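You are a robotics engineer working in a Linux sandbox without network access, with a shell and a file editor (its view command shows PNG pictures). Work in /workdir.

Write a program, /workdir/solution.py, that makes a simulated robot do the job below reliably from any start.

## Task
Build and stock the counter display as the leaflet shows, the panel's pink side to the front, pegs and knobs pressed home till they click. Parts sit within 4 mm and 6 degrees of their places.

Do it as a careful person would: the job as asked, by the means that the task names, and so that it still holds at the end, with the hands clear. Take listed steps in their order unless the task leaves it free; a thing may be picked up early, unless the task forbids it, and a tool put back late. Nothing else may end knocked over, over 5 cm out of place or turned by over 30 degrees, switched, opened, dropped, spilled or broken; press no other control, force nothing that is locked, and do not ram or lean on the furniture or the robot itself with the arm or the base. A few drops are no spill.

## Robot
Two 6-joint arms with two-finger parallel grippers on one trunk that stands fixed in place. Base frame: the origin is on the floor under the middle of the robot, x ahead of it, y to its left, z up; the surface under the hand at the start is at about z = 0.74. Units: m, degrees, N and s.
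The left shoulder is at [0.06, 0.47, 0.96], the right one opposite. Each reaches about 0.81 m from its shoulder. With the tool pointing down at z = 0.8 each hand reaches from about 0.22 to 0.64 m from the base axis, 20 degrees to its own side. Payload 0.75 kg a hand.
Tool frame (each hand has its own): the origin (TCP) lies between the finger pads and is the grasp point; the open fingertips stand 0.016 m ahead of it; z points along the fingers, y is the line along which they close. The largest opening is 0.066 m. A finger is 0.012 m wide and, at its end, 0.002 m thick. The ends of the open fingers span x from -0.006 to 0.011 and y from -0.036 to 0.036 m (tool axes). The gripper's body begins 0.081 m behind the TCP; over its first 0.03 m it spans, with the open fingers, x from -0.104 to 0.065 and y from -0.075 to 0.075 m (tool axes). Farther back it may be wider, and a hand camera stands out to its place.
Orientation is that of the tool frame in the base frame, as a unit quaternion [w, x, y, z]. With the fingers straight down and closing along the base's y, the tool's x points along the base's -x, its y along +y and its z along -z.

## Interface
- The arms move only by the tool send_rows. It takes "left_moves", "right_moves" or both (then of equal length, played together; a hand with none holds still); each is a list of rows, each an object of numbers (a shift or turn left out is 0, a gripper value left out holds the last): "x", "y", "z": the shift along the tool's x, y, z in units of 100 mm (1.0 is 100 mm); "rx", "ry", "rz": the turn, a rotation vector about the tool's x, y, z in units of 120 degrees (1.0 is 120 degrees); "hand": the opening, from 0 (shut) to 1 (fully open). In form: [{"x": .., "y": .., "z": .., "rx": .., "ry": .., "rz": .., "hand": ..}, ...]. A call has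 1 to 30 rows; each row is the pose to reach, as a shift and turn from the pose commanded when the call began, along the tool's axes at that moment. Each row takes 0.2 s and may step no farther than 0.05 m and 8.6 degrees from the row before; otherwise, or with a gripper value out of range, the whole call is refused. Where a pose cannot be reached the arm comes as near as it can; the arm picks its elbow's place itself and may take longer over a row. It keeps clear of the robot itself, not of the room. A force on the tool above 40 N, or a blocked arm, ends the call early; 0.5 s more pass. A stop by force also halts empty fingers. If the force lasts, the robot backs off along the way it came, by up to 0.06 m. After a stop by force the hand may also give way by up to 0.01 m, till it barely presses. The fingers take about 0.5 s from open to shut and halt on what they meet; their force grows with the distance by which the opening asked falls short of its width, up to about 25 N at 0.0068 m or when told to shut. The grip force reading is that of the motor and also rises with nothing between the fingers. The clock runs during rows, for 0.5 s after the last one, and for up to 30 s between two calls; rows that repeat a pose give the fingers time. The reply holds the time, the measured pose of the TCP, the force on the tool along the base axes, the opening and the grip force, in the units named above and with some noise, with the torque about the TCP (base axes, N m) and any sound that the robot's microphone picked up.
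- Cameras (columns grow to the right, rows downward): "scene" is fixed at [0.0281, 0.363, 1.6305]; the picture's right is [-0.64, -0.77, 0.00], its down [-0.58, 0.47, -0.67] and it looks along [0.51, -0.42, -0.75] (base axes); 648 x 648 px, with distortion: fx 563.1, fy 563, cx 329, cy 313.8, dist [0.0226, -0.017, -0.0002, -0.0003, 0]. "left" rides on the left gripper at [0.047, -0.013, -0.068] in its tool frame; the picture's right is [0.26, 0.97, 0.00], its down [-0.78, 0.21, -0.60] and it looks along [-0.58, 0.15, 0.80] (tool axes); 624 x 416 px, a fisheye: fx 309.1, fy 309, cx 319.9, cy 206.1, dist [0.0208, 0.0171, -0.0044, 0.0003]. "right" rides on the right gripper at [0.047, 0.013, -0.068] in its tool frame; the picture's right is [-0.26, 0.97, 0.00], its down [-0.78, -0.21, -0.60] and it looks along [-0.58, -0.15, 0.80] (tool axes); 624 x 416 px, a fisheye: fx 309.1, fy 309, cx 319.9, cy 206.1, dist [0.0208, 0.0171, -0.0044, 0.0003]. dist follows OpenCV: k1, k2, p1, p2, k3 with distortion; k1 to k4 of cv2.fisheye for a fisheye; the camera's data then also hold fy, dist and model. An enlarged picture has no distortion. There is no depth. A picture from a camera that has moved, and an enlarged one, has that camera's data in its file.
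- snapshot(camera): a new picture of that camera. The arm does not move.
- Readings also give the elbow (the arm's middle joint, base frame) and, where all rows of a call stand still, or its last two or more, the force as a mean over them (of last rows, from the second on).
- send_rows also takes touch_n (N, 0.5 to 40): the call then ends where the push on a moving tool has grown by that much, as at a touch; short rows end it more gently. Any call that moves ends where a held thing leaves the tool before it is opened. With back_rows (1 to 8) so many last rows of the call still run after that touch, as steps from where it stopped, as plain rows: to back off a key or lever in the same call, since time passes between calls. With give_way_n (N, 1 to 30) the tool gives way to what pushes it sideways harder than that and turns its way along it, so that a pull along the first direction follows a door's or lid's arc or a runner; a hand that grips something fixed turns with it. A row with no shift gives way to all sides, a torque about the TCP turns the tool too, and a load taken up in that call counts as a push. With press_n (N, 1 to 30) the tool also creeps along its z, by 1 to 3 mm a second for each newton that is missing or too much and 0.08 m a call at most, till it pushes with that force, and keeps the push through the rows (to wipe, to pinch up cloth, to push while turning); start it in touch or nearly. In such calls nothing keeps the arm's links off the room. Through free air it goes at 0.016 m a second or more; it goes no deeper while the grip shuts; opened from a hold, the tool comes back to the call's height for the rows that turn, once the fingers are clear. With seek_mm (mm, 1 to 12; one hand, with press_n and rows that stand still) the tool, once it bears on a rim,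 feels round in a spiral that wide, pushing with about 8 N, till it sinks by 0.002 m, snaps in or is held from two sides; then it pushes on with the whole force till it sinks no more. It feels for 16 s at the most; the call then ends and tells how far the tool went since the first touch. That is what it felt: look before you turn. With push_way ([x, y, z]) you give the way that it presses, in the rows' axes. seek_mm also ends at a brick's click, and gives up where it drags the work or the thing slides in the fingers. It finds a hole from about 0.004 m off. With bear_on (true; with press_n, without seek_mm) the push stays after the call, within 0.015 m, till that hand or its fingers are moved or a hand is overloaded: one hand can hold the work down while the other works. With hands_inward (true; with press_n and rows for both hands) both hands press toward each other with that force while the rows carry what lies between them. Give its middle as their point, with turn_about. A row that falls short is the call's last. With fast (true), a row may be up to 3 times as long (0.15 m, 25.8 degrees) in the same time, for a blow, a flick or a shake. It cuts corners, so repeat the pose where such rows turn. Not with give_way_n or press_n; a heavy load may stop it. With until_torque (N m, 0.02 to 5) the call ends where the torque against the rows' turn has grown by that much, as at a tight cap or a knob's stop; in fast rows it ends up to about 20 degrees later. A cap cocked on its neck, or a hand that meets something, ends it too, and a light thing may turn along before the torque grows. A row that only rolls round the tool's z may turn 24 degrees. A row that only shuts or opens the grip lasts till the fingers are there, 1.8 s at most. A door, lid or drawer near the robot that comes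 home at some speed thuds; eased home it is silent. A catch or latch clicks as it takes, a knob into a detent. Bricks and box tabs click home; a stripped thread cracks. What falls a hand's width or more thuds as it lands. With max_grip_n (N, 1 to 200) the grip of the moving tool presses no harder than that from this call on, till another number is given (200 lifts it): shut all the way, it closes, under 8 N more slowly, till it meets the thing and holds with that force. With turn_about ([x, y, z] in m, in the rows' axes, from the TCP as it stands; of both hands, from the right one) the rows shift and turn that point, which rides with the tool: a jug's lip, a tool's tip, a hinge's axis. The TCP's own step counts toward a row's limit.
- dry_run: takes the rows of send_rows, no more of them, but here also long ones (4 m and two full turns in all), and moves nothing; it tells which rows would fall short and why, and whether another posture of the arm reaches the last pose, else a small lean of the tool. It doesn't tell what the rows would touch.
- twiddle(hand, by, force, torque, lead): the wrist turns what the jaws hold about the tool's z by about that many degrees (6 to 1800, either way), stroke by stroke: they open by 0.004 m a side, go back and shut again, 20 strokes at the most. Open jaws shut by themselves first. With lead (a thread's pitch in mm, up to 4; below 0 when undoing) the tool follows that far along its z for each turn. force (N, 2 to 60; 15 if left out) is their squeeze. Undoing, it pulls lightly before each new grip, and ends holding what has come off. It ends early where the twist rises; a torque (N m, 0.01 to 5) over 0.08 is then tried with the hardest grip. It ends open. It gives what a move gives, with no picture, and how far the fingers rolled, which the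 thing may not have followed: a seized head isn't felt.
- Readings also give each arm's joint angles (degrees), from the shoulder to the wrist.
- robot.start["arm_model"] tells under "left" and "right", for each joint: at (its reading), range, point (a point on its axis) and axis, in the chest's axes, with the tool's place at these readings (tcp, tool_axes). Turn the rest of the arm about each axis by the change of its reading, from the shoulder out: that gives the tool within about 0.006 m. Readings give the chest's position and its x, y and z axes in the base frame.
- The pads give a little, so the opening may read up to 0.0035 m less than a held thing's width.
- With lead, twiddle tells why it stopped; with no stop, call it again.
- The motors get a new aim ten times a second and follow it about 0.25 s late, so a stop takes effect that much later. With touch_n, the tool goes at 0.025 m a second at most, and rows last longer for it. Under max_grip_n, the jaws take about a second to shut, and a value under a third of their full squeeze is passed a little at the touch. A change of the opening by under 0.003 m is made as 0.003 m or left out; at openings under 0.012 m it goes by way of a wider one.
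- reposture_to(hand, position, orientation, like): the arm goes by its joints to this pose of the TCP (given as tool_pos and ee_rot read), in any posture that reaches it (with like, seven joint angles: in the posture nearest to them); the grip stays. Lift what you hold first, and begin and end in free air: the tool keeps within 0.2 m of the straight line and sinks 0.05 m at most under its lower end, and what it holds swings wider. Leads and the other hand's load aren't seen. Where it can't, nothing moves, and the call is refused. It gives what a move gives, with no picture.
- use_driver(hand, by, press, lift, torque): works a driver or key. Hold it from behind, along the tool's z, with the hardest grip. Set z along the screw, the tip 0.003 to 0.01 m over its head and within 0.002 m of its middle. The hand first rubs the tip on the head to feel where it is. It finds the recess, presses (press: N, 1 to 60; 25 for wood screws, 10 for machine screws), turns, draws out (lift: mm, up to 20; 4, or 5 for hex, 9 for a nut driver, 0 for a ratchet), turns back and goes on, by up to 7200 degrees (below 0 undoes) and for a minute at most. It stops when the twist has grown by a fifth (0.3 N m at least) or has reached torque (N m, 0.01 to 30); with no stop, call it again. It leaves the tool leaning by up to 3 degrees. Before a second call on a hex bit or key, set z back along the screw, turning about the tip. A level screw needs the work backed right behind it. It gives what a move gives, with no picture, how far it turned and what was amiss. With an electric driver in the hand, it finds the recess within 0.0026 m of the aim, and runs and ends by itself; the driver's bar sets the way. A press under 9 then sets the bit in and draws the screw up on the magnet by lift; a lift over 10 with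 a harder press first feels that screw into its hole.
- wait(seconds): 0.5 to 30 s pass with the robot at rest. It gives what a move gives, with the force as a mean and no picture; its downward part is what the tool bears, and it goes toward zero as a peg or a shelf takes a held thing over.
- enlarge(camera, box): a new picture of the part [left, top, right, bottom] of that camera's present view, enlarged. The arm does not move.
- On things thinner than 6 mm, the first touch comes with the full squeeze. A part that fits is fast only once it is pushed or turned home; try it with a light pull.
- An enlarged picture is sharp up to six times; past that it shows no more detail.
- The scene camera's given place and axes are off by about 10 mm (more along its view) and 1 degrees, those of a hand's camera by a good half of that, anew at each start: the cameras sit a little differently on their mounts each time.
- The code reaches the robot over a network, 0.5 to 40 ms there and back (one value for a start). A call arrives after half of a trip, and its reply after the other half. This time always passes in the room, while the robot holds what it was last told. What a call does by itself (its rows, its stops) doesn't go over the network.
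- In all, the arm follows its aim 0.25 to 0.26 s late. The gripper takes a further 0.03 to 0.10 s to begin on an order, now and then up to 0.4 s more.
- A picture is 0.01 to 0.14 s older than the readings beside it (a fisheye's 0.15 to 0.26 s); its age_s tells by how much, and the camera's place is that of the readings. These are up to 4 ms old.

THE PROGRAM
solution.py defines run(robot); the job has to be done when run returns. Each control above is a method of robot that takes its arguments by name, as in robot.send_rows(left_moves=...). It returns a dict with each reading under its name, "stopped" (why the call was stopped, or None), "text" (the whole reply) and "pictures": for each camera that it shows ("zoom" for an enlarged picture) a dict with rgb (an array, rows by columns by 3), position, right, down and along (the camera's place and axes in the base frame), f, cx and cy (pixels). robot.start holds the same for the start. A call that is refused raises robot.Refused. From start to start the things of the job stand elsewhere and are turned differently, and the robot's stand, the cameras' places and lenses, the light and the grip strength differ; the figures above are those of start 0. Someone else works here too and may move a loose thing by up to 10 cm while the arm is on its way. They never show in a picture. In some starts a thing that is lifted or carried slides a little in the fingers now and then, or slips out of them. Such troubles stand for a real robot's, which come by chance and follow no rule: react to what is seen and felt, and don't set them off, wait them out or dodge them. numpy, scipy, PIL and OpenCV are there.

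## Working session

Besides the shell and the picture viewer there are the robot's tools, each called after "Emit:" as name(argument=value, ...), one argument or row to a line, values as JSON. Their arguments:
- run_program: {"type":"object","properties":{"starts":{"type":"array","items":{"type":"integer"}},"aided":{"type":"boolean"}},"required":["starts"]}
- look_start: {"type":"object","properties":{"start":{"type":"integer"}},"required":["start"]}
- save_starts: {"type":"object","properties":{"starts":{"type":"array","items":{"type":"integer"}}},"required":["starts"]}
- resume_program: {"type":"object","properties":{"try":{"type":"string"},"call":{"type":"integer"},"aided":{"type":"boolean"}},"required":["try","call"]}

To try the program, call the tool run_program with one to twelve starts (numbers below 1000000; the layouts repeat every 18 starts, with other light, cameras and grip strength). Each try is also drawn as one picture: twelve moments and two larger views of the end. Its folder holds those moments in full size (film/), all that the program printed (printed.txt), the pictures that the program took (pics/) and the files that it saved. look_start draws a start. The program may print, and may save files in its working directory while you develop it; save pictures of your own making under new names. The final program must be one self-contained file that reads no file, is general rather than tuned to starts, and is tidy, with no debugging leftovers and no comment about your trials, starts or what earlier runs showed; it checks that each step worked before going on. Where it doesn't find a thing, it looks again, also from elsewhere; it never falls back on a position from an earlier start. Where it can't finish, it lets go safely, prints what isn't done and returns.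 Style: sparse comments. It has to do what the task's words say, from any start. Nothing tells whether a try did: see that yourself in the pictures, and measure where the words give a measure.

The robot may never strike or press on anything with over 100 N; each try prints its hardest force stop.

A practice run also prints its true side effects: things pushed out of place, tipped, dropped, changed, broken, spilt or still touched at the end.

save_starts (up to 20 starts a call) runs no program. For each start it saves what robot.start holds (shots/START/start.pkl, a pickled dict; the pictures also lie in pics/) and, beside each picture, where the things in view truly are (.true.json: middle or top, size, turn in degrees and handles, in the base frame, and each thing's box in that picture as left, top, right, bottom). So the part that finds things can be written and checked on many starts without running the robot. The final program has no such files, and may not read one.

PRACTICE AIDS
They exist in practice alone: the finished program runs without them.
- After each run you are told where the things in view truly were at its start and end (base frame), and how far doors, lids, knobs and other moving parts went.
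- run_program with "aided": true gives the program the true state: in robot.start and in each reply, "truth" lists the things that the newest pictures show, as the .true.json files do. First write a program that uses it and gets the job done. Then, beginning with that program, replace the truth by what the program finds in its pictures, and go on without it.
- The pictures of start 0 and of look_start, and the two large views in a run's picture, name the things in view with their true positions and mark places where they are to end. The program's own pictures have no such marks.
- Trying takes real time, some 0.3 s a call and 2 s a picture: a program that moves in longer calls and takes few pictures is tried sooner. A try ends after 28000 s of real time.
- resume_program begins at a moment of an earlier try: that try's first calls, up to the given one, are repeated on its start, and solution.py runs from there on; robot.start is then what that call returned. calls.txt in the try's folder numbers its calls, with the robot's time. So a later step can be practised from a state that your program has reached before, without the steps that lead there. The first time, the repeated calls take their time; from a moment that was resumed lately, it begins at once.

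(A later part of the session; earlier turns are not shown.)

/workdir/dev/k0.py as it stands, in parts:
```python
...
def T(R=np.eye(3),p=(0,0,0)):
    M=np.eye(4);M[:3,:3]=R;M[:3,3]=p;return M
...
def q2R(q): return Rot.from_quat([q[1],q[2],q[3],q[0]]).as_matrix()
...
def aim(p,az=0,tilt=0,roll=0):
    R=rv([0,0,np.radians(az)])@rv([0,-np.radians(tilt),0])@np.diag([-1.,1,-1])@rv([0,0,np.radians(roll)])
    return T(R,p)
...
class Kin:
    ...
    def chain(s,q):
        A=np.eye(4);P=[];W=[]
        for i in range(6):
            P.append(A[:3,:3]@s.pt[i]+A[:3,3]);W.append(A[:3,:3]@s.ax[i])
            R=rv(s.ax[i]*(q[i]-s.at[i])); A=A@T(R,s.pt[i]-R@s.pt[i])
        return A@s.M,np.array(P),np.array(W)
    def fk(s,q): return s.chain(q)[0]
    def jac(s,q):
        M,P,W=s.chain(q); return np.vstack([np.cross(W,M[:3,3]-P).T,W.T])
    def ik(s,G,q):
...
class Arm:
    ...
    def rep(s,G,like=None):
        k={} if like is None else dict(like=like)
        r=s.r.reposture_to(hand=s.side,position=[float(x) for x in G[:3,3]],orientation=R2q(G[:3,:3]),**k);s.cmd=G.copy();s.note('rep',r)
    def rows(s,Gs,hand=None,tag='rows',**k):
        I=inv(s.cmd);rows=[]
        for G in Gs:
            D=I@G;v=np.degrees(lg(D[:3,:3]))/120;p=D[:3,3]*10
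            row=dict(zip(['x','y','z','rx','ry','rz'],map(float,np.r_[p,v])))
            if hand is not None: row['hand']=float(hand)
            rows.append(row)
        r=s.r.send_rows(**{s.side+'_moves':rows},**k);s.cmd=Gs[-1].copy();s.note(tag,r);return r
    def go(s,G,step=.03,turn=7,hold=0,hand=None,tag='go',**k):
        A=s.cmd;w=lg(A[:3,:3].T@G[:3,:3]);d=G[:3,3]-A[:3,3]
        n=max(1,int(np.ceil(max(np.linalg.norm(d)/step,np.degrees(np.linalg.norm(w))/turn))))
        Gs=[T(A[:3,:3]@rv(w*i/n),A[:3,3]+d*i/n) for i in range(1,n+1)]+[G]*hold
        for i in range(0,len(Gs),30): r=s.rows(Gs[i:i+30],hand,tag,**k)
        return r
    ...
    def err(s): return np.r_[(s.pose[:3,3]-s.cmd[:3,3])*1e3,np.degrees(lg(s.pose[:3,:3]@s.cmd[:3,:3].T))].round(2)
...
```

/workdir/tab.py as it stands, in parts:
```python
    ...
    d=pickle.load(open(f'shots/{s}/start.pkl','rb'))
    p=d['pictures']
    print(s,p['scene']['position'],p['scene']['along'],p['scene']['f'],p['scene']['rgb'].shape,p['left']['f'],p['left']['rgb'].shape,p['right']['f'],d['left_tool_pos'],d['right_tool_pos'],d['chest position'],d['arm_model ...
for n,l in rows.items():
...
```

Emit:
run_program(
  starts=[0],
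)

```text
start 0: the program ran to its end; ended at 239 s after 200 calls; force stops 0; side effects: none; picture: runs/005_start0/film.png
truly, at the start (base frame, m): display base middle [0.605, -0.134, 0.757], turned -91.0 degrees; grooved post middle [0.555, 0.28, 0.854], turned -180.0 degrees; grooved post middle [0.555, 0.21, 0.854], turned -180.0 degrees; pink peg panel middle [0.746, 0.2, 0.81], turned -90.0 degrees; header sign middle [0.695, 0.2, 0.769], turned -90.0 degrees; red hair tie card middle [0.625, -0.442, 0.784], turned -90.0 degrees; yellow hair tie card middle [0.565, -0.358, 0.784], turned -90.0 degrees; blue hair tie card middle [0.625, -0.358, 0.784], turned -90.0 degrees; purple hair tie card middle [0.565, -0.442, 0.784], turned -90.0 degrees; black elastics tub middle [0.466, 0.053, 0.761], turned 86.0 degrees; orange elastics tub middle [0.322, -0.303, 0.761], turned 94.0 degrees; green elastics tub middle [0.43, -0.168, 0.761], turned 79.0 degrees; pink post knob middle [0.505, 0.294, 0.752], turned -87.0 degrees; pink post knob middle [0.532, 0.142, 0.754], turned 82.0 degrees; display peg middle [0.466, -0.331, 0.761], turned -90.0 degrees; display peg middle [0.466, -0.377, 0.761], turned -90.0 degrees
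truly, at the end (base frame, m): display base middle [0.605, -0.134, 0.757], turned -91.0 degrees; grooved post middle [0.555, 0.28, 0.854], turned -180.0 degrees; grooved post middle [0.555, 0.21, 0.854], turned -180.0 degrees; pink peg panel middle [0.746, 0.2, 0.81], turned -90.0 degrees; header sign middle [0.695, 0.2, 0.769], turned -90.0 degrees; red hair tie card middle [0.625, -0.442, 0.784], turned -90.0 degrees; yellow hair tie card middle [0.565, -0.358, 0.784], turned -90.0 degrees; blue hair tie card middle [0.625, -0.358, 0.784], turned -90.0 degrees; purple hair tie card middle [0.565, -0.442, 0.784], turned -90.0 degrees; black elastics tub middle [0.466, 0.053, 0.761], turned 86.0 degrees; orange elastics tub middle [0.322, -0.303, 0.761], turned 94.0 degrees; green elastics tub middle [0.43, -0.168, 0.761], turned 79.0 degrees; pink post knob middle [0.506, 0.294, 0.752], turned -89.0 degrees; pink post knob middle [0.532, 0.142, 0.754], turned 82.0 degrees; display peg middle [0.466, -0.331, 0.761], turned -90.0 degrees; display peg middle [0.466, -0.377, 0.761], turned -90.0 degrees
 1.11 -15.57  -1.32   1.65   0.04] [9.52 7.51 0.46]
1 [-1.11  1.53 -2.26 -0.6   0.47  0.04] [3.47 3.6  6.03]
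2 [ 0.99  0.01 -6.43 -0.73  0.37 -0.29] [3.1  2.35 1.85]
3 [-4.13  0.03 -6.66 -0.54  0.53  0.29] [-10.93  -7.75  -4.78]
4 [-0.21  1.75 -7.42 -0.49  1.22  0.22] [11.   6.5 -0.6]
5 [-3.52  0.06 -2.83 -0.25  0.17  0.1 ] [-7.38 -0.89 -1.24]
6 [ -2.8    0.09 -11.74  -0.87   1.76   0.25] [-2.96  0.14 -8.49]
7 [ 1.25  1.37 -7.32 -0.72  1.11  0.17] [11.8   5.8   0.35]
8 [-3.35 -2.13 -5.51 -0.35  0.53 -0.02] [-8.2  -6.81 -5.26]
9 [-3.86 -0.67 -5.32 -0.64  0.65  0.16] [-9.79 -6.01 -5.99]
10 [-4.45 -1.16 -4.86 -0.64  0.93 -0.51] [-8.17 -6.94 -2.44]
11 [-1.49  0.56 -6.32 -0.75  0.97  0.22] [0.92 1.44 1.51]
12 [ -0.41   0.53 -13.58  -0.87   2.17   0.33] [ 0.41  0.87 -8.95]
13 [ -1.89  -0.81 -10.39  -0.54   1.77   0.21] [ 0.88 -1.04 -4.32]
14 [-2.42 -1.2  -6.41 -0.16  0.91 -0.07] [-8.09 -3.9  -6.96]
15 [ 1.53  0.27 -8.46 -0.82  1.49 -0.06] [10.59  2.89  4.79]
16 [-2.16 -2.29 -5.96 -0.45  0.76 -0.59] [-13.83 -11.11  -7.3 ]
17 [-2.35 -1.85 -5.84 -0.48  0.81 -0.37] [-13.82 -11.64  -6.81]
18 [-2.86  0.89 -8.17 -0.62  0.92 -0.11] [-13.5   -9.61  -6.97]
19 [  0.59   0.73 -11.27  -1.05   1.17  -0.34] [10.18  7.18  6.4 ]
20 [  1.     3.19 -10.53  -0.72   1.68   0.32] [12.74  5.91  4.9 ]
21 [  2.44   1.51 -10.79  -0.83   1.87  -0.09] [13.39  4.52  5.47]
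22 [ 2.31  2.19 -8.27 -0.51  1.36 -0.3 ] [11.19  5.13  5.33]
23 [ 0.29  1.73 -2.48 -0.3   0.37  0.08] [4.48 2.3  5.48]
24 [-1.33 -2.73 -6.08 -0.67  0.83 -0.42] [-12.42  -6.89  -5.06]
25 [-2.03 -1.99 -5.97 -0.52  0.55 -0.42] [-12.85  -7.57  -5.2 ]
26 [-1.75  0.1  -6.89 -0.81  0.62 -0.31] [-6.09 -2.35 -2.23]
27 [-3.65  0.01 -6.09 -0.41  0.79  0.39] [-13.58  -6.23  -5.29]
28 [-2.2  -1.37 -6.39 -0.55  0.6   0.09] [-13.71  -9.36  -6.17]
29 [  2.48   0.73 -19.54  -1.31   2.08   0.08] [15.73  9.37  3.44]
30 [  0.76  -0.09 -14.55  -1.14   1.38   0.09] [7.32 4.09 2.05]
31 [  1.74   0.82 -20.76  -1.59   1.94  -0.08] [15.38  9.59  2.84]
32 [  2.71   1.56 -12.21  -0.52   1.53   0.33] [13.74  4.27  2.96]
33 [-1.87 -0.78 -8.01 -0.46  1.21 -0.35] [-7.5  -2.62 -7.69]
34 [-3.19  0.82 -4.24 -0.52  0.65 -0.24] [-12.93  -2.16  -7.  ]
35 [-3.42 -0.   -4.73 -0.29  1.18 -0.21] [-11.87  -1.93  -4.84]
36 [-3.36 -2.17 -5.   -0.58  0.83  0.09] [-10.8   -8.44  -2.97]
37 [-2.29 -1.61 -4.86 -0.5   0.81 -0.05] [-10.54  -9.54  -3.9 ]
38 [-0.57  3.02 -7.37 -0.72  1.01  0.09] [6.53 6.2  4.67]
39 [-2.87  0.08 -5.5  -0.3   0.63  0.34] [-11.78  -8.48  -4.65]
```

```bash
cd /workdir; head -42 runs/005_start0/printed.txt; cat > dev/an0.py <<'E'
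import sys; sys.path.insert(0,'/workdir/dev')
from k0 import *
log,start=pickle.load(open('/workdir/data/ctl0.pkl','rb'))
for side in ('left','right'):
    k=Kin(start,side); print(side,k.ax.round(2).tolist())
    for n,e in enumerate([e for e in log if e['side']==side]):
        r=e['r'];q=np.radians(r[side+'_joint angles'])[J]
        P=T(q2R(r[side+'_ee_rot']),r[side+'_tool_pos'])
        qm,_=k.ik(P,q);qc,er=k.ik(e['cmd'],q)
        tau=k.jac(qm).T@np.r_[r.get(side+'_mean force',r[side+'_wrist_force']),r[side+'_torque']]
        if side=='left' and (n<24 or n>75): print(n,np.degrees(qm).round(1),'dq',np.degrees(qm-qc).round(2),'tau',tau.round(2), (k.fk(q)[:3,3]-P[:3,3]).round(4)*1e3)
E
python3 dev/an0.py
```

```text
left [ -0.3   -1.7  -14.8    1.66   1.75   0.01] [  8.2 -10.8   1.3]
 wait [ -0.4   -1.1  -15.1    1.63   1.62  -0.13] [ 8.07 -9.96  1.09]
 wait [ -0.4   -0.9  -15.     1.62   1.65   0.02] [ 7.37 -9.1   0.59]
 wait [ -0.2   -0.7  -14.9    1.64   1.64  -0.09] [ 7.64 -9.27  0.83]
 wait [ -0.5   -0.4  -15.     1.64   1.64  -0.09] [ 7.16 -9.02  0.92]
0 1 [ -0.3  -0.1 -15. ] [ -1.3   -0.1  -15.     1.64   1.64  -0.09] [ 7.3 -8.6  0.1]
0 2 [  0.4   0.3 -14.8] [ -1.6    0.3  -14.8    1.59   1.52  -0.12] [ 2.5 -4.5 -2.1]
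0 3 [  1.1   1.1 -14.3] [ -1.9    1.1  -14.3    1.59   1.52  -0.12] [ 0.2  0.4 -4.5]
0 4 [  2.1   1.  -13.7] [ -1.9    1.   -13.7    1.44   1.46  -0.14] [-3.6  2.2 -5.1]
0 6 [  3.2   1.6 -12.9] [ -2.8    1.6  -12.9    1.44   1.46  -0.14] [-4.   2.7 -4.4]
0 8 [  5.1   0.9 -10.6] [ -2.9    0.9  -10.6    1.16   1.08  -0.12] [-5.9  5.2 -3.8]
0 10 [ 7.9  1.  -7.6] [-2.1   1.   -7.6   0.94  0.91 -0.07] [-7.4  6.4 -4.2]
0 8 [ 8.   1.1 -7.6] [ 0.    1.1  -7.6   0.8   0.85 -0.08] [ 1.2 -0.2  0.7]
0 6 [ 7.2  0.7 -8. ] [ 1.2   0.7  -8.    0.96  0.9  -0.17] [ 4.2 -3.2  2.2]
0 4 [ 5.6  0.4 -9.3] [ 1.6   0.4  -9.3   0.9   1.05 -0.2 ] [ 6.9 -6.   3.1]
0 2 [  2.9   0.7 -11.5] [  0.9    0.7  -11.5    1.25   1.29  -0.14] [ 8.5 -8.   1.9]
0 0 [  1.5   0.9 -13. ] [  1.5    0.9  -13.     1.48   1.56  -0.14] [10.7 -8.3  2.3]
0 -2 [  0.1   0.6 -14.3] [  2.1    0.6  -14.3    1.48   1.56  -0.14] [ 9.6 -9.3  1.9]
0 -4 [ -2.    0.6 -14.9] [  2.     0.6  -14.9    1.52   1.67  -0.15] [10.5 -9.9  1.4]
0 -6 [ -5.5   0.2 -13.9] [  0.5    0.2  -13.9    1.52   1.67  -0.15] [ 9.4 -9.5  1.5]
0 -8 [ -7.1   0.1 -14.4] [  0.9    0.1  -14.4    1.52   1.67  -0.15] [11.4 -9.8  1.7]
0 -10 [ -8.5   0.  -14.6] [  1.5    0.   -14.6    1.63   1.62  -0.13] [11.1 -9.7  2.1]
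0 0 [ -2.1   1.9 -10.4] [ -2.1    1.9  -10.4    1.2    1.19  -0.13] [-4.7  4.7 -5.6]
1 1 [ -1.5   2.4 -10.4] [ -1.5    1.4  -10.4    1.2    1.19  -0.13] [-2.4  1.3 -3.2]
1 2 [ -1.    2.8 -10.3] [ -1.     0.8  -10.3    1.2    1.19  -0.13] [ 1.3 -2.6  0.7]
1 3 [ -1.    2.8 -10.3] [ -1.    -0.2  -10.3    1.2    1.19  -0.13] [ 1.  -2.7  0.7]
1 4 [  0.2   3.9 -10.2] [  0.2   -0.1  -10.2    1.2    1.19  -0.13] [ 5.2 -6.4  2.7]
1 6 [  1.    5.3 -10.6] [  1.    -0.7  -10.6    1.2    1.19  -0.13] [ 6.3 -7.2  0.7]
1 8 [ -0.2   7.5 -13.8] [ -0.2   -0.5  -13.8    1.59   1.54  -0.08] [  8.3 -10.8   1.3]
1 10 [ -0.4   9.8 -15.3] [ -0.4   -0.2  -15.3    1.68   1.75  -0.1 ] [ 10.2 -10.4   1.4]
1 8 [ -0.4   9.8 -15.1] [ -0.4    1.8  -15.1    1.68   1.75  -0.1 ] [ 4.7 -4.4 -0.4]
1 6 [ -1.4   8.4 -14.8] [ -1.4    2.4  -14.8    1.52   1.67  -0.15] [ 0.4  1.2 -4.2]
1 4 [ -1.3   6.6 -13.3] [ -1.3    2.6  -13.3    1.33   1.5   -0.15] [-3.3  4.5 -4.8]
1 2 [ -0.5   5.  -10.3] [ -0.5    3.   -10.3    1.1    1.23  -0.15] [-4.3  6.3 -5.4]
1 0 [-0.9  2.3 -8.7] [-0.9   2.3  -8.7   0.86  0.94 -0.19] [-5.7  6.9 -2.9]
1 -2 [-0.4  0.1 -5.6] [-0.4   2.1  -5.6   0.65  0.79 -0.09] [-7.   9.4 -3.8]
1 -4 [-0.6 -1.1 -5.4] [-0.6   2.9  -5.4   0.65  0.79 -0.09] [-6.5  8.4 -3.3]
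1 -6 [-1.1 -3.  -5.3] [-1.1   3.   -5.3   0.61  0.68 -0.08] [-7.3  8.4 -2.7]
1 -8 [-0.8 -5.2 -6. ] [-0.8   2.8  -6.    0.65  0.79 -0.09] [-6.5  8.7 -3.2]
1 -10 [-1.1 -7.3 -5.8] [-1.1   2.7  -5.8   0.61  0.68 -0.08] [-7.3  9.1 -3.2]
1 0 [ -0.3  -0.5 -11.8] [ -0.3   -0.5  -11.8    1.39   1.35  -0.13] [ 6.6 -9.5  2.3]
2 1 [ -0.1  -0.1 -11.8] [ -0.1   -0.1  -12.8    1.39   1.35  -0.13] [ 3.3 -5.7 -1.5]
left [[0.0, 0.0, -1.0], [0.8, 0.6, 0.0], [0.8, 0.6, 0.0], [-0.6, 0.8, -0.0], [0.8, 0.6, 0.0], [0.01, -0.01, 1.0]]
0 [47.3  5.8 99.1 -0.8 57.6  2.6] dq [ 0.13  2.18 -0.43  0.13  0.66  0.1 ] tau [ 0.59  0.04 -3.79  0.15 -2.38 -0.01] [0.3 0.  0.5]
1 [47.3  5.6 99.3 -0.8 57.4  2.4] dq [ 0.09  2.04 -0.17  0.12  0.42 -0.08] tau [ 0.37  0.08 -3.57  0.12 -2.26  0.01] [-0.3  0.2 -0.2]
2 [47.3  5.6 99.3 -0.8 57.4  2.6] dq [ 0.08  2.02 -0.16  0.09  0.45  0.07] tau [ 0.35  0.25 -3.11  0.08 -2.04 -0.01] [-0.3  0.  -0.3]
3 [47.2  5.6 99.3 -0.8 57.5  2.4] dq [ 0.03  2.02 -0.17  0.13  0.47 -0.1 ] tau [ 0.3   0.22 -3.22  0.06 -2.05  0.01] [0.  0.4 0.4]
4 [47.2  5.5 99.4 -0.8 57.4  2.4] dq [ 0.04  1.94 -0.06  0.13  0.43 -0.1 ] tau [ 0.41  0.14 -3.14  0.07 -1.99 -0.03] [ 0.2  0.2 -0. ]
5 [47.2  5.5 99.4 -0.7 57.4  2.3] dq [ 0.1   1.8   0.12  0.1   0.39 -0.02] tau [ 0.21  0.5  -2.79  0.02 -1.89  0.  ] [ 0.  -0.1 -0. ]
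6 [47.1  5.5 99.5 -0.8 57.3  2.2] dq [ 0.11  1.64  0.32  0.04  0.24 -0.03] tau [ 0.53  1.19 -0.46  0.12 -0.68 -0.01] [ 0.2  0.3 -0.2]
7 [46.9  5.4 99.4 -0.7 57.4  2. ] dq [ 0.06  1.47  0.43  0.05  0.29 -0.08] tau [-0.18  1.96  1.61 -0.12  0.29 -0.02] [ 0.1  0.1 -0.7]
8 [46.8  5.5 99.3 -0.6 57.3  1.8] dq [ 0.04  1.37  0.47  0.12  0.2  -0.13] tau [ 0.49  2.04  2.78  0.11  0.99 -0.04] [ 0.1 -0.2 -0.1]
9 [46.6  5.5 99.1 -0.5 57.5  1.6] dq [ 0.08  1.14  0.61  0.1   0.3  -0.08] tau [ 0.43  1.65  2.65  0.1   1.01 -0.01] [0.1 0.2 0.4]
10 [46.5  5.5 98.8 -0.6 57.4  1.6] dq [ 0.21  0.85  0.62 -0.05  0.11  0.1 ] tau [0.25 1.27 3.23 0.07 1.55 0.03] [-0.2 -0.1  0.5]
11 [46.2  5.5 98.2 -0.5 57.6  1.3] dq [ 0.11  0.65  0.35 -0.02  0.31  0.05] tau [ 0.37  1.24  3.73  0.04  1.81 -0.02] [-0.4  0.1 -0.9]
12 [46.1  5.4 98.4 -0.4 57.4  1.2] dq [-0.16  0.82  0.16  0.16  0.17 -0.29] tau [-0.32 -0.31 -0.54 -0.16 -0.26 -0.01] [-0.5 -0.  -0.9]
13 [46.3  5.5 98.3 -0.5 57.6  1.3] dq [-0.23  1.13 -0.19  0.15  0.37 -0.46] tau [-0.35 -0.77 -2.1  -0.12 -1.09 -0.  ] [-0.3 -0.2 -0.5]
14 [46.4  5.4 98.7 -0.3 57.3  1.3] dq [-0.32  1.31 -0.17  0.36  0.23 -0.64] tau [-0.37 -0.91 -3.31 -0.08 -1.74  0.02] [0.1 0.3 0.4]
15 [46.7  5.4 99.1 -0.5 57.4  1.8] dq [-0.24  1.52 -0.09  0.25  0.36 -0.47] tau [-0.32 -0.34 -3.59 -0.07 -2.17  0.04] [ 0.3 -0.3  0.2]
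16 [46.8  5.4 99.2 -0.5 57.6  1.9] dq [-0.35  1.83 -0.27  0.35  0.58 -0.62] tau [-0.91 -0.37 -4.08 -0.33 -2.4   0.01] [-0.2 -0.3 -0.1]
17 [47.   5.4 99.6 -0.6 57.3  2.1] dq [-0.4   2.01 -0.24  0.37  0.37 -0.67] tau [-0.25 -0.27 -4.02 -0.06 -2.44 -0.01] [-0.5 -0.4 -0.1]
18 [47.2  5.2 99.9 -0.6 57.2  2.3] dq [-0.42  2.08 -0.22  0.44  0.39 -0.72] tau [-0.42  0.07 -4.03 -0.12 -2.5   0.03] [-0.3 -0.2  0.2]
19 [ 47.7   4.8 100.2  -0.8  57.3   2.8] dq [-0.21  1.9  -0.18  0.38  0.52 -0.49] tau [-0.24 -0.08 -3.88 -0.   -2.41  0.05] [ 0.2 -0.2 -0.1]
20 [ 47.9   4.6 100.5  -0.9  57.2   3. ] dq [-0.25  1.99 -0.19  0.41  0.44 -0.54] tau [-0.78 -0.08 -4.33 -0.24 -2.67  0.02] [-0.3 -0.  -0.6]
21 [ 48.1   4.5 100.7  -1.1  57.2   3.3] dq [-0.26  2.11 -0.31  0.3   0.48 -0.5 ] tau [-0.71 -0.22 -4.36 -0.24 -2.6   0.01] [-0.2 -0.2 -0. ]
22 [ 47.2   4.5 100.   -0.8  57.2   2.3] dq [-0.01  0.88  0.55  0.12  0.26 -0.18] tau [ 0.1   2.    3.49  0.01  1.36 -0.02] [-0.1 -0.1 -0.1]
23 [ 47.1   4.5 100.   -0.7  57.2   2.2] dq [-0.03  1.02  0.37  0.12  0.3  -0.2 ] tau [0.34 1.33 1.82 0.1  0.7  0.01] [ 0.2  0.3 -0.1]
76 [  5.  -16.9 115.7  17.4  72.4 -26.3] dq [ 0.01  0.97  0.3  -0.17  0.06 -0.05] tau [-0.28  0.22 -2.24  0.37 -1.87  0.05] [ 0.2  0.3 -0.2]
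77 [  4.2 -16.3 114.7  19.1  74.3 -30.5] dq [ 0.02 -0.22  0.92 -0.48 -0.19  0.28] tau [ 0.99  0.72  3.53 -0.22  1.62 -0.04] [ 0.2 -0.   0.2]
78 [  3.  -16.3 114.7  19.2  75.5 -30.5] dq [ 0.3   0.76  0.72 -0.51 -0.18  0.13] tau [ 0.18  0.97  0.62 -0.04 -0.48 -0.  ] [0.2 0.  0.2]
79 [35.7  0.5 93.3  1.7 75.6 22.7] dq [-0.17  0.19  0.58  0.05  0.11 -0.14] tau [ 0.01  1.07  3.81 -0.03  1.96 -0.05] [0.3 0.1 0.2]
80 [35.9  0.6 94.   1.6 73.5 20.5] dq [-0.3   0.43 -0.01  0.06  0.36 -0.08] tau [-0.35 -1.5  -2.07 -0.15 -0.51  0.05] [ 0.1  0.2 -0.2]
81 [34.8  0.8 93.2  3.3 73.5 19.9] dq [ 0.06  0.09  0.67 -0.21  0.02  0.31] tau [0.44 0.92 3.88 0.04 2.09 0.  ] [-0.2  0.4 -0.4]
82 [34.1  3.5 89.3  3.5 77.9 15.2] dq [ 0.14 -0.07  1.07  0.01 -0.4   0.13] tau [0.41 0.87 3.94 0.13 2.18 0.01] [ 0.3  0.3 -0.3]
83 [43.5  9.2 90.6 -6.9 44.4 70.5] dq [-0.38  0.19  0.3   0.84  0.47 -1.  ] tau [-0.43 -0.58  1.24  0.01  1.23  0.04] [-0.3 -0.1 -0.3]
84 [43.1 10.  90.3 -3.8 44.2 68.8] dq [-0.08  0.16  0.93  0.26 -0.1  -0.41] tau [ 0.15  0.78  3.99  0.06  2.34 -0.04] [-0.3 -0.1  0.4]
85 [44.4 10.4 92.  -8.1 40.  72.9] dq [-0.25  0.18 -0.06  0.46  0.35 -0.58] tau [-0.33 -2.39 -2.13 -0.13 -0.49  0.02] [-0.4 -0.4  0.2]
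86 [44.1 10.4 93.6 -8.1 39.6 71.3] dq [ 0.09  1.45 -0.17  0.2   0.39 -0.11] tau [ 0.8  -0.78 -3.07  0.02 -1.54 -0.03] [-0.2 -0.2 -0. ]
87 [ 38.    9.7  82.6  -1.2  81.2 -36.1] dq [-0.3   1.22  1.02  0.2  -0.64  0.09] tau [-0.28  1.54  1.17 -0.05 -0.11  0.01] [-0.3  0.  -0.4]
88 [ 39.4  10.2  79.3  -2.5  84.6 -34.4] dq [-0.24 -0.2   1.38  0.02 -0.61 -0.48] tau [-0.35  1.14  4.08  0.01  2.35  0.01] [ 0.1  0.1 -0. ]
89 [ 38.6   9.3  82.7  -0.1  81.4 -35.1] dq [ 0.01  1.78  0.41 -0.13  0.04  0.06] tau [ 0.25 -0.15 -4.03 -0.05 -2.73 -0.03] [ 0.1  0.1 -0.3]
90 [ 37.3   9.2  82.6   1.4  81.2 -37.4] dq [ 0.1   0.67  1.32 -0.14 -0.27  0.05] tau [0.43 1.83 2.57 0.1  1.07 0.01] [-0.3 -0.1 -0.1]
91 [ 19.5 -30.1 132.8  -7.3  44.4 -44.5] dq [-0.36  1.06  0.28  0.45 -0.11 -0.42] tau [ 0.46 -0.11 -3.   -0.02 -1.54 -0.05] [ 0.1  0.3 -0.4]
92 [ 18.4 -30.  133.9  -4.2  41.3 -47.5] dq [-0.16  1.05  0.24 -0.   -0.09 -0.26] tau [ 0.47 -0.36 -3.04  0.05 -1.44 -0.04] [-0.2  0.1 -0.5]
93 [ 16.9 -30.  134.9  -0.7  40.5 -48.4] dq [ 0.14  1.09  0.19 -0.47 -0.15  0.3 ] tau [ 0.64 -0.27 -3.2   0.17 -1.55 -0.06] [-0.2  0.2 -0. ]
94 [ 16.  -27.6 132.    2.   42.4 -50.1] dq [ 0.12  0.03  0.95 -0.1  -0.54  0.04] tau [ 0.53  0.8   3.33  0.12  1.46 -0.05] [-0.1  0.2 -0.1]
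95 [ 15.6   4.2  97.8   0.2  75.4 -43.5] dq [-0.06  0.08  0.74  0.26 -0.33 -0.42] tau [ 0.07  0.8   3.56  0.12  1.83 -0.04] [-0.4  0.1 -0.3]
96 [ 16.2   4.2  97.8  -1.   73.5 -43.4] dq [-0.    1.73 -0.13 -0.07  0.46  0.04] tau [-0.18 -0.07 -2.72 -0.14 -1.59  0.01] [ 0.3 -0.1  0.1]
97 [ 17.8   4.   99.6  -2.9  72.1 -42.4] dq [-0.06  1.85 -0.13 -0.03  0.29 -0.28] tau [-0.02 -0.16 -4.01 -0.04 -2.43 -0.03] [-0.2 -0.3 -0.1]
98 [ 19.8   4.   99.1  -3.8  74.8 -42.4] dq [-0.13  0.21  0.6   0.07  0.04 -0.25] tau [-0.3   0.98  3.53  0.03  1.79  0.  ] [0.3 0.2 0.2]
99 [ 46.9   3.6 100.3  -0.8  57.4   2.2] dq [-0.31 -0.    0.83  0.09  0.39 -0.26] tau [ 0.06  0.73  4.08  0.06  2.64 -0.03] [-0.1 -0.1  0. ]
right [[0.0, 0.0, 1.0], [-0.38, 0.93, 0.0], [-0.38, 0.93, 0.0], [0.93, 0.38, -0.03], [-0.38, 0.93, 0.0], [-0.01, -0.0, -1.0]]
```

```bash
cd /workdir; cat > dev/an1.py <<'E'
import sys; sys.path.insert(0,'/workdir/dev')
from k0 import *
from scipy.optimize import least_squares
log,start=pickle.load(open(sys.argv[1],'rb'))
def grav(k,q):
    M,P,W=k.chain(q)
    pts=[(P[2],1),(P[4],4),(M[:3,3]-.12*M[:3,2],6),(M[:3,3]-.12*M[:3,2]-.03*M[:3,0],6)]
    out=np.zeros((6,4))
    for j,(p,n) in enumerate(pts):
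        for i in range(min(n+1,6)): out[i,j]=W[i]@np.cross(p-P[i],[0,0,-1.])
    out[:,3]-=out[:,2]
    return out
for side in ('left','right'):
    k=Kin(start,side);D=[]
    for n,e in enumerate([e for e in log if e['side']==side]):
        r=e['r'];q=np.radians(r[side+'_joint angles'])[J]
        P=T(q2R(r[side+'_ee_rot']),r[side+'_tool_pos'])
        qm,_=k.ik(P,q);qc,er=k.ik(e['cmd'],q)
        qm=(qm+q)/2
        D.append((np.degrees(qm),np.degrees(qc),grav(k,qm)))
    for i in range(6):
        A=[];b=[]
        for n in range(1,len(D)):
            mv=D[n][0][i]-D[n-1][0][i]
            if abs(mv)>.35 and np.sign(mv)==np.sign(D[n][1][i]-D[n-1][1][i]):
                g=D[n][2][i]; s=np.sign(mv)
                A.append([1,s,*g,*(g[1:3]*s)]);b.append(D[n][1][i]-D[n][0][i])
        A=np.array(A);b=np.array(b)
        x=np.linalg.solve(A.T@A+1e-4*np.eye(A.shape[1]),A.T@b);res=A@x-b
        x2=np.linalg.lstsq(A[:,:2],b,rcond=None)[0]
        print(side,i,len(b),x.round(2),'rms',res.std().round(3),'max',abs(res).max().round(2),'| simple',x2.round(2),(A[:,:2]@x2-b).std().round(3))
E
python3 dev/an1.py data/ctl0.pkl
```

```text
left 0 38 [0.07 0.08 0.   0.   0.   0.   0.   0.  ] rms 0.14 max 0.38 | simple [0.07 0.08] 0.14
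left 1 25 [ -5.65   0.88 -19.02  18.85  -1.1   -6.99   3.26  -3.74] rms 0.335 max 1.41 | simple [-0.65  0.64] 0.382
left 2 49 [ 0.26  1.16  0.   -6.37  3.06  8.71 -2.84  0.06] rms 0.238 max 0.8 | simple [-0.43  0.37] 0.251
left 3 36 [-0.02  0.07  0.    0.   -9.55 -0.3   0.    1.18] rms 0.217 max 0.67 | simple [0.   0.09] 0.258
left 4 43 [-0.11  0.29  0.    0.    2.28  1.65  0.   -1.47] rms 0.21 max 0.41 | simple [-0.01  0.24] 0.213
left 5 40 [ 0.17  0.16  0.    0.   -0.02 -4.35  0.    0.03] rms 0.278 max 0.72 | simple [0.17 0.14] 0.281
right 0 33 [-0.16  0.15  0.    0.    0.    0.    0.    0.  ] rms 0.104 max 0.2 | simple [-0.16  0.15] 0.104
right 1 27 [-1.21  0.42 -4.47  0.66  0.72 -2.99  6.55 -4.63] rms 0.078 max 0.14 | simple [-0.94  0.87] 0.175
right 2 41 [ 1.53 -0.61  0.   -7.9   1.13  5.06  4.27 -0.67] rms 0.2 max 0.75 | simple [-0.31  0.43] 0.212
right 3 40 [ 0.1   0.12  0.    0.01 -4.28 -6.04  0.02 -3.42] rms 0.226 max 0.7 | simple [0.2  0.17] 0.267
right 4 43 [ 0.17  0.13  0.    0.   -6.18 -5.74  0.    1.43] rms 0.154 max 0.46 | simple [-0.12  0.21] 0.174
right 5 47 [-0.24  0.24  0.    0.   -0.05 11.13  0.   -0.16] rms 0.256 max 0.67 | simple [-0.27  0.26] 0.269
```

```bash
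cd /workdir; cat > solution.py <<'E'
import sys; sys.path.insert(0,'/workdir/dev')
from k0 import *
def run(robot):
    log=[];L=Arm(robot,'left',log);R=Arm(robot,'right',log)
    rng=np.random.default_rng(int(robot.start['left_tool_pos'][2]*1e4))
    L.rep(aim([.36,.3,1.05],-45,20)); R.rep(aim([.4,-.3,1.0],40,30))
    for a in (L,R):
        G0=a.cmd.copy()
        for i in range(60):
            c=np.array([.42,.15,1.1]) if a is L else np.array([.45,-.2,.97])
            s=1 if a is L else -1
            if i%5==0:
                while True:
                    G=aim(c+rng.uniform(-1,1,3)*[.13,.16,.05],-s*rng.uniform(10,70),rng.uniform(0,70),rng.uniform(-90,90))
                    q,e=a.k.ik(G,a.q)
                    if e<1e-4 and q[2]>.5 and abs(q[4])>.3 and abs(q[3])<1.5: break
                a.rep(G)
            else:
                q=a.k.ik(a.cmd,a.q)[0];dq=np.radians(rng.choice([-1,1],6)*[1.3,3,2.5,2,2,2])
                a.rows([a.k.fk(q+dq*f) for f in (.3,.6,.8,.92,1,1)],tag='slow')
        a.rep(G0)
    pickle.dump((log,{k:v for k,v in robot.start.items() if k!='pictures'}),open('/workdir/data/ctl_%d.pkl'%int(robot.start['left_tool_pos'][2]*1e4),'wb'))
E
```

```text
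(no output)
```

Emit:
run_program(
  starts=[0,1],
)

```text
start 0: the program ran to its end; ended at 214 s after 124 calls; force stops 0; side effects: none; picture: runs/006_start0/film.png
truly, at the start (base frame, m): display base middle [0.605, -0.134, 0.757], turned -91.0 degrees; grooved post middle [0.555, 0.28, 0.854], turned -180.0 degrees; grooved post middle [0.555, 0.21, 0.854], turned -180.0 degrees; pink peg panel middle [0.746, 0.2, 0.81], turned -90.0 degrees; header sign middle [0.695, 0.2, 0.769], turned -90.0 degrees; red hair tie card middle [0.625, -0.442, 0.784], turned -90.0 degrees; yellow hair tie card middle [0.565, -0.358, 0.784], turned -90.0 degrees; blue hair tie card middle [0.625, -0.358, 0.784], turned -90.0 degrees; purple hair tie card middle [0.565, -0.442, 0.784], turned -90.0 degrees; black elastics tub middle [0.466, 0.053, 0.761], turned 86.0 degrees; orange elastics tub middle [0.322, -0.303, 0.761], turned 94.0 degrees; green elastics tub middle [0.43, -0.168, 0.761], turned 79.0 degrees; pink post knob middle [0.505, 0.294, 0.752], turned -87.0 degrees; pink post knob middle [0.532, 0.142, 0.754], turned 82.0 degrees; display peg middle [0.466, -0.331, 0.761], turned -90.0 degrees; display peg middle [0.466, -0.377, 0.761], turned -90.0 degrees
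truly, at the end (base frame, m): display base middle [0.605, -0.134, 0.757], turned -91.0 degrees; grooved post middle [0.555, 0.28, 0.854], turned -180.0 degrees; grooved post middle [0.555, 0.21, 0.854], turned -180.0 degrees; pink peg panel middle [0.746, 0.2, 0.81], turned -90.0 degrees; header sign middle [0.695, 0.2, 0.769], turned -90.0 degrees; red hair tie card middle [0.625, -0.442, 0.784], turned -90.0 degrees; yellow hair tie card middle [0.565, -0.358, 0.784], turned -90.0 degrees; blue hair tie card middle [0.625, -0.358, 0.784], turned -90.0 degrees; purple hair tie card middle [0.565, -0.442, 0.784], turned -90.0 degrees; black elastics tub middle [0.466, 0.053, 0.761], turned 86.0 degrees; orange elastics tub middle [0.322, -0.303, 0.761], turned 94.0 degrees; green elastics tub middle [0.43, -0.168, 0.761], turned 79.0 degrees; pink post knob middle [0.532, 0.142, 0.754], turned 82.0 degrees; display peg middle [0.466, -0.331, 0.761], turned -90.0 degrees; display peg middle [0.466, -0.377, 0.761], turned -90.0 degrees; display peg middle [0.466, -0.423, 0.761], turned -90.0 degrees

start 1: the program ran to its end; ended at 216 s after 124 calls; force stops 0; side effects: none; picture: runs/006_start1/film.png
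truly, at the start (base frame, m): display base middle [0.576, -0.11, 0.757], turned -88.0 degrees; grooved post middle [0.555, 0.28, 0.854], turned -180.0 degrees; grooved post middle [0.555, 0.21, 0.854], turned -180.0 degrees; pink peg panel middle [0.746, 0.2, 0.81], turned -90.0 degrees; header sign middle [0.695, 0.2, 0.769], turned -90.0 degrees; red hair tie card middle [0.625, -0.442, 0.784], turned -90.0 degrees; yellow hair tie card middle [0.565, -0.358, 0.784], turned -90.0 degrees; blue hair tie card middle [0.625, -0.358, 0.784], turned -90.0 degrees; purple hair tie card middle [0.565, -0.442, 0.784], turned -90.0 degrees; black elastics tub middle [0.281, -0.274, 0.761], turned -179.0 degrees; orange elastics tub middle [0.363, -0.17, 0.761], turned -69.0 degrees; green elastics tub middle [0.403, -0.005, 0.761], turned -31.0 degrees; pink post knob middle [0.474, 0.348, 0.754], turned -40.0 degrees; pink post knob middle [0.522, 0.101, 0.752], turned 23.0 degrees; display peg middle [0.466, -0.331, 0.761], turned -90.0 degrees; display peg middle [0.466, -0.377, 0.761], turned -90.0 degrees
truly, at the end (base frame, m): display base middle [0.576, -0.11, 0.757], turned -88.0 degrees; grooved post middle [0.555, 0.28, 0.854], turned -180.0 degrees; grooved post middle [0.555, 0.21, 0.854], turned -180.0 degrees; pink peg panel middle [0.746, 0.2, 0.81], turned -90.0 degrees; header sign middle [0.695, 0.2, 0.769], turned -90.0 degrees; red hair tie card middle [0.625, -0.442, 0.784], turned -90.0 degrees; yellow hair tie card middle [0.565, -0.358, 0.784], turned -90.0 degrees; blue hair tie card middle [0.625, -0.358, 0.784], turned -90.0 degrees; purple hair tie card middle [0.565, -0.442, 0.784], turned -90.0 degrees; black elastics tub middle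 [0.281, -0.274, 0.761], turned -179.0 degrees; orange elastics tub middle [0.363, -0.17, 0.761], turned -69.0 degrees; green elastics tub middle [0.403, -0.005, 0.761], turned -31.0 degrees; pink post knob middle [0.474, 0.348, 0.754], turned -40.0 degrees; pink post knob middle [0.522, 0.101, 0.752], turned 23.0 degrees; display peg middle [0.466, -0.331, 0.761], turned -90.0 degrees; display peg middle [0.466, -0.377, 0.761], turned -90.0 degrees
```

```bash
cd /workdir; sed -i "s/D.append((np.degrees(qm),np.degrees(qc),grav(k,qm)))/D.append((np.degrees(qm),np.degrees(qc),grav(k,qm),e['tag']))/; s/if abs(mv)>.35/if D[n][3]=='slow' and abs(mv)>.35/" dev/an1.py; for f in data/ctl_*.pkl; do python3 dev/an1.py $f; done
```

```text
left 0 48 [0.   0.12 0.   0.   0.   0.   0.   0.  ] rms 0.1 max 0.34 | simple [0.   0.12] 0.1
left 1 47 [-0.38  0.07 -2.24  1.32 -2.55  3.01 -0.    1.95] rms 0.101 max 0.21 | simple [-0.96  0.76] 0.426
left 2 48 [ 0.28  0.59  0.   -0.62 -1.07 -6.45 -1.42  0.5 ] rms 0.167 max 0.38 | simple [-0.36  0.36] 0.182
left 3 48 [-0.01  0.03  0.   -0.   -6.29 -4.42 -0.02 -2.58] rms 0.281 max 1.04 | simple [0.09 0.1 ] 0.317
left 4 48 [-0.08  0.11  0.    0.   -3.25  4.82  0.    1.69] rms 0.22 max 0.61 | simple [-0.14  0.17] 0.235
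left 5 48 [ 0.03  0.21  0.    0.   -0.02 -5.41  0.    0.28] rms 0.297 max 0.93 | simple [0.03 0.21] 0.302
right 0 48 [-0.01  0.11  0.    0.    0.    0.    0.    0.  ] rms 0.094 max 0.2 | simple [-0.01  0.11] 0.094
right 1 48 [-0.07  0.33 -1.94 -0.24 -1.9   1.78  1.25  0.48] rms 0.117 max 0.27 | simple [-1.27  1.05] 0.342
right 2 48 [-0.61  0.41  0.    0.84  0.08 -0.75 -0.92  0.99] rms 0.181 max 0.43 | simple [-0.36  0.45] 0.183
right 3 48 [-0.08  0.17  0.   -0.14 -7.99 -5.28 -0.04  1.85] rms 0.217 max 0.57 | simple [-0.01  0.16] 0.286
right 4 48 [ 0.03  0.23  0.    0.   -3.5  -2.18  0.    1.26] rms 0.183 max 0.33 | simple [-0.05  0.24] 0.201
right 5 48 [-0.02  0.17  0.    0.   -0.08  7.55  0.    0.21] rms 0.269 max 0.69 | simple [-0.03  0.15] 0.28
left 0 48 [-0.01  0.1   0.    0.    0.    0.    0.    0.  ] rms 0.099 max 0.25 | simple [-0.01  0.1 ] 0.099
left 1 48 [-0.58  0.17 -1.74 -1.52  0.08  6.63  1.4   0.68] rms 0.117 max 0.27 | simple [-1.06  0.93] 0.347
left 2 48 [ 1.56 -0.73  0.   -3.34 -2.31 -9.3   1.63  1.73] rms 0.224 max 0.83 | simple [-0.38  0.35] 0.238
left 3 48 [-0.01  0.11  0.    0.15 -9.49 -3.29 -0.05 -0.8 ] rms 0.3 max 0.89 | simple [0.05 0.13] 0.357
left 4 48 [-0.08  0.13  0.    0.   -2.8   5.72  0.    0.74] rms 0.226 max 0.48 | simple [-0.11  0.18] 0.242
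left 5 48 [-0.04  0.09  0.    0.   -0.27 -2.12  0.   -0.02] rms 0.298 max 0.95 | simple [-0.04  0.09] 0.3
right 0 48 [-0.01  0.14  0.    0.    0.    0.    0.    0.  ] rms 0.109 max 0.26 | simple [-0.01  0.14] 0.109
right 1 48 [ 0.42  0.33  1.26 -2.59 -1.72 -0.25  0.86  0.87] rms 0.103 max 0.28 | simple [-1.16  1.  ] 0.356
right 2 48 [-0.71  1.2   0.    1.68 -0.56  2.06 -2.03 -0.73] rms 0.141 max 0.45 | simple [-0.38  0.43] 0.153
right 3 48 [ 0.1   0.16  0.    0.04 -1.83  5.83  0.05  2.35] rms 0.263 max 0.86 | simple [0.09 0.16] 0.289
right 4 48 [ 0.06  0.24  0.    0.   -5.35 -2.53  0.   -2.53] rms 0.182 max 0.41 | simple [-0.06  0.2 ] 0.223
right 5 48 [ -0.02   0.1    0.     0.    -0.08 -11.6    0.    -0.25] rms 0.324 max 1.12 | simple [-0.01  0.09] 0.353
```

```bash
cd /workdir; cat > dev/an2.py <<'E'
import sys; sys.path.insert(0,'/workdir/dev')
from k0 import *
log,start=pickle.load(open(sys.argv[1],'rb'))
side='right'
k=Kin(start,side);prev=None
for n,e in enumerate([e for e in log if e['side']==side][:32]):
    r=e['r'];q=np.radians(r[side+'_joint angles'])[J]
    P=T(q2R(r[side+'_ee_rot']),r[side+'_tool_pos'])
    qm,_=k.ik(P,q);qc,er=k.ik(e['cmd'],q)
    s='' if prev is None else ''.join('+' if x>0 else '-' for x in qc-prev)
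    print(e['tag'][:3],s,np.degrees(qm).round(0),'e',np.degrees(qc-qm).round(2),'ik-q',np.degrees(qm-q).round(2));prev=qc
E
python3 dev/an2.py data/ctl_10113.pkl
```

```text
rep  [ 22. -10. 119.  12.  44. -25.] e [-0.1  -1.8   0.25  0.46 -0.44 -0.38] ik-q [ 0.06  0.04  0.03 -0.03 -0.06  0.12]
rep ++--+- [ 42.   3. 101.   6.  55. -94.] e [ 0.08 -0.04 -1.07  0.2   0.36 -0.45] ik-q [-0.04 -0.03  0.06  0.   -0.09  0.05]
slo ++++++ [ 44.   6. 103.   8.  56. -92.] e [-0.06 -0.01 -0.35  0.35  0.54 -0.29] ik-q [ 0.   -0.06  0.04 -0.05 -0.08 -0.  ]
slo +-++-+ [ 45.   5. 105.  10.  55. -90.] e [ 0.02 -2.25  0.38  0.42 -0.33 -0.34] ik-q [ 0.02  0.09 -0.09 -0.12  0.1   0.14]
slo +++--- [ 46.   6. 108.   8.  53. -92.] e [ 0.15 -0.23  0.1  -0.15 -0.14 -0.1 ] ik-q [-0.01 -0.04  0.09  0.05 -0.1   0.  ]
slo --++-+ [ 45.   5. 110.  10.  51. -90.] e [-0.1  -1.99  0.08  0.23 -0.21 -0.01] ik-q [ 0.04  0.03 -0.09 -0.03  0.07  0.02]
rep -+--++ [ 41.  24.  72. -17.  60.  57.] e [-0.1  -0.2  -1.04 -0.22  0.13  0.32] ik-q [ 0.   -0.    0.08  0.01 -0.08 -0.02]
slo -++++- [ 40.  27.  73. -15.  62.  55.] e [-0.   -0.34  0.28 -0.21  0.11  0.35] ik-q [ 0.   -0.06  0.06  0.1  -0.17 -0.15]
slo +--+++ [ 41.  26.  71. -13.  64.  57.] e [ 0.15 -2.64 -0.85 -0.06  0.08  0.41] ik-q [-0.05 -0.06  0.09  0.05 -0.13 -0.11]
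slo -+++-- [ 40.  27.  73. -11.  62.  56.] e [-0.29 -0.32  0.07  0.28 -0.15 -0.59] ik-q [-0.01  0.01  0.07 -0.09  0.   -0.01]
slo ++---+ [ 41.  30.  71. -13.  61.  57.] e [ 0.13 -0.57 -0.44 -0.38 -0.63  0.23] ik-q [-0.03 -0.03 -0.02 -0.03 -0.02 -0.03]
rep --++-- [  12.   -9.  131.   84.   30. -146.] e [-0.05 -1.68  0.11  0.42 -0.42 -0.36] ik-q [-0.07 -0.03  0.09  0.12  0.06 -0.11]
slo ----++ [  11.  -12.  130.   81.   31. -143.] e [-0.33 -1.47 -0.74  0.71  0.58 -0.59] ik-q [ 0.01 -0.04  0.05  0.13 -0.04 -0.19]
slo ++++-+ [  12.  -10.  131.   84.   30. -142.] e [ 0.22 -0.04  0.07  0.03 -0.21  0.41] ik-q [ 0.06  0.03  0.03  0.11 -0.05 -0.08]
slo ---+-+ [  11.  -12.  130.   85.   28. -139.] e [-0.04 -1.55 -0.79  0.93 -0.21 -0.66] ik-q [-0.08  0.04 -0.01 -0.19  0.06  0.18]
slo ++-++- [  12.  -10.  127.   87.   29. -141.] e [ 0.14  0.16 -0.93  0.88  0.15 -0.62] ik-q [ 0.04  0.03  0.03  0.17 -0.   -0.06]
rep -+--++ [ -1.  10. 120.  66.  49. -29.] e [-0.04 -0.01 -0.98 -0.23  0.39  0.62] ik-q [ 0.01 -0.07  0.07  0.08 -0.12 -0.08]
slo --+--- [ -2.   9. 122.  64.  48. -31.] e [-0.13 -2.12  0.08 -0.32 -0.36  0.19] ik-q [-0.    0.04  0.    0.07  0.03 -0.16]
slo --++++ [ -3.   6. 124.  65.  49. -29.] e [-0.   -1.82  0.05  0.19  0.07  0.29] ik-q [-0.14  0.04  0.04  0.16  0.09 -0.25]
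slo ------ [ -4.   3. 123.  63.  47. -30.] e [-0.27 -1.68 -0.97  0.22 -0.03 -0.49] ik-q [-0.07  0.1  -0.04 -0.07  0.1   0.03]
slo --+++- [ -6.  -1. 124.  65.  49. -33.] e [-0.31 -1.53 -0.14  0.11  0.62 -0.01] ik-q [-0.03 -0.05  0.13  0.14 -0.05 -0.15]
rep ++--++ [ 54.  17.  92.  -5.  66. -14.] e [ 0.25  0.03 -1.22 -0.48  0.55  0.17] ik-q [ 0.01 -0.01 -0.05  0.03 -0.03 -0.04]
slo ---+++ [ 54.  17.  89.  -3.  69. -12.] e [-0.15 -2.4  -0.59  0.1  -0.08  0.29] ik-q [0.   0.02 0.02 0.05 0.   0.04]
slo -++-+- [ 52.  17.  90.  -5.  71. -13.] e [-0.06 -0.07  0.09 -0.21  0.11 -0.27] ik-q [ 0.02  0.   -0.06  0.06  0.01  0.  ]
slo +++--+ [ 53.  20.  93.  -7.  69. -12.] e [ 0.01 -0.03  0.02  0.11  0.04 -0.14] ik-q [ 0.04 -0.05  0.01 -0.16 -0.02 -0.03]
slo -+-++- [ 52.  23.  91.  -5.  71. -13.] e [-0.13 -0.16 -0.91 -0.    0.48 -0.18] ik-q [-0.02 -0.01  0.04 -0.04 -0.06  0.01]
rep --++-- [ 12.   4. 111.  26.  48. -29.] e [-0.29 -2.06  0.27  0.49 -0.49 -0.43] ik-q [-0.05  0.04  0.02  0.1  -0.02 -0.08]
slo ++---- [ 12.   5. 109.  24.  45. -31.] e [ 0.11 -0.1  -0.94 -0.02 -0.2  -0.31] ik-q [-0.06  0.08 -0.07  0.01 -0.01 -0.1 ]
slo ++++-- [ 14.   8. 111.  26.  43. -34.] e [ 0.23 -0.    0.02  0.13 -0.19  0.12] ik-q [ 0.02 -0.02 -0.03 -0.04 -0.03 -0.03]
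slo +-++-+ [ 15.   7. 113.  28.  42. -31.] e [ 0.03 -1.99  0.15  0.44 -0.3  -0.03] ik-q [ 0.02 -0.03  0.04 -0.04 -0.11  0.12]
slo -+-+++ [ 14.   8. 112.  30.  43. -30.] e [ 0.   -0.27 -0.74 -0.01  0.03  0.24] ik-q [-0.05  0.05 -0.07  0.01  0.06  0.05]
rep ++--+- [ 50.  35.  63. -16.  60. -34.] e [ 0.27 -0.32 -0.82 -0.77 -0.05  0.25] ik-q [-0.05 -0.07  0.12 -0.02 -0.12 -0.05]
```

```bash
cd /workdir; cat > solution.py <<'E'
import sys; sys.path.insert(0,'/workdir/dev')
from k0 import *
def run(robot):
    log=[];a=Arm(robot,'right',log)
    out=open('/workdir/data/o.txt','w')
    def P(*x): print(*x,file=out,flush=True)
    G0=aim([.42,-.1,.95],40,35)
    a.rep(G0); q0=a.k.ik(G0,a.q)[0]
    def meas(): return np.degrees((a.k.ik(a.pose,a.q)[0]+a.q)/2-q0).round(2)
    for rep in range(3):
        a.go(T(G0[:3,:3],G0[:3,3]+[0,0,.03]),step=.01,hold=1);P('up',meas())
        a.go(G0,step=.005,hold=1);P('down',meas(),a.err())
    for j in (4,3,0,1,2):
        for d in list(np.arange(.2,2.1,.2))+list(np.arange(1.8,-.5,-.2)):
            q=q0.copy();q[j]+=np.radians(d*(2 if j==1 else 1));a.rows([a.k.fk(q)]);P(j,round(d,1),meas())
E
```

```text
(no output)
```

Emit:
run_program(
  starts=[0],
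)

```text
start 0: the program ran to its end; ended at 92 s after 117 calls; force stops 0; side effects: none; picture: runs/007_start0/film.png
truly, at the start (base frame, m): display base middle [0.605, -0.134, 0.757], turned -91.0 degrees; grooved post middle [0.555, 0.28, 0.854], turned -180.0 degrees; grooved post middle [0.555, 0.21, 0.854], turned -180.0 degrees; pink peg panel middle [0.746, 0.2, 0.81], turned -90.0 degrees; header sign middle [0.695, 0.2, 0.769], turned -90.0 degrees; red hair tie card middle [0.625, -0.442, 0.784], turned -90.0 degrees; yellow hair tie card middle [0.565, -0.358, 0.784], turned -90.0 degrees; blue hair tie card middle [0.625, -0.358, 0.784], turned -90.0 degrees; purple hair tie card middle [0.565, -0.442, 0.784], turned -90.0 degrees; black elastics tub middle [0.466, 0.053, 0.761], turned 86.0 degrees; orange elastics tub middle [0.322, -0.303, 0.761], turned 94.0 degrees; green elastics tub middle [0.43, -0.168, 0.761], turned 79.0 degrees; pink post knob middle [0.505, 0.294, 0.752], turned -87.0 degrees; pink post knob middle [0.532, 0.142, 0.754], turned 82.0 degrees; display peg middle [0.466, -0.331, 0.761], turned -90.0 degrees; display peg middle [0.466, -0.377, 0.761], turned -90.0 degrees
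truly, at the end (base frame, m): display base middle [0.605, -0.134, 0.757], turned -91.0 degrees; grooved post middle [0.555, 0.28, 0.854], turned -180.0 degrees; grooved post middle [0.555, 0.21, 0.854], turned -180.0 degrees; pink peg panel middle [0.746, 0.2, 0.81], turned -90.0 degrees; header sign middle [0.695, 0.2, 0.769], turned -90.0 degrees; red hair tie card middle [0.625, -0.442, 0.784], turned -90.0 degrees; yellow hair tie card middle [0.565, -0.358, 0.784], turned -90.0 degrees; blue hair tie card middle [0.625, -0.358, 0.784], turned -90.0 degrees; purple hair tie card middle [0.565, -0.442, 0.784], turned -90.0 degrees; black elastics tub middle [0.466, 0.053, 0.761], turned 86.0 degrees; orange elastics tub middle [0.322, -0.303, 0.761], turned 94.0 degrees; green elastics tub middle [0.43, -0.168, 0.761], turned 79.0 degrees; pink post knob middle [0.505, 0.294, 0.752], turned -88.0 degrees; pink post knob middle [0.532, 0.142, 0.754], turned 82.0 degrees; display peg middle [0.466, -0.331, 0.761], turned -90.0 degrees; display peg middle [0.466, -0.377, 0.761], turned -90.0 degrees
```

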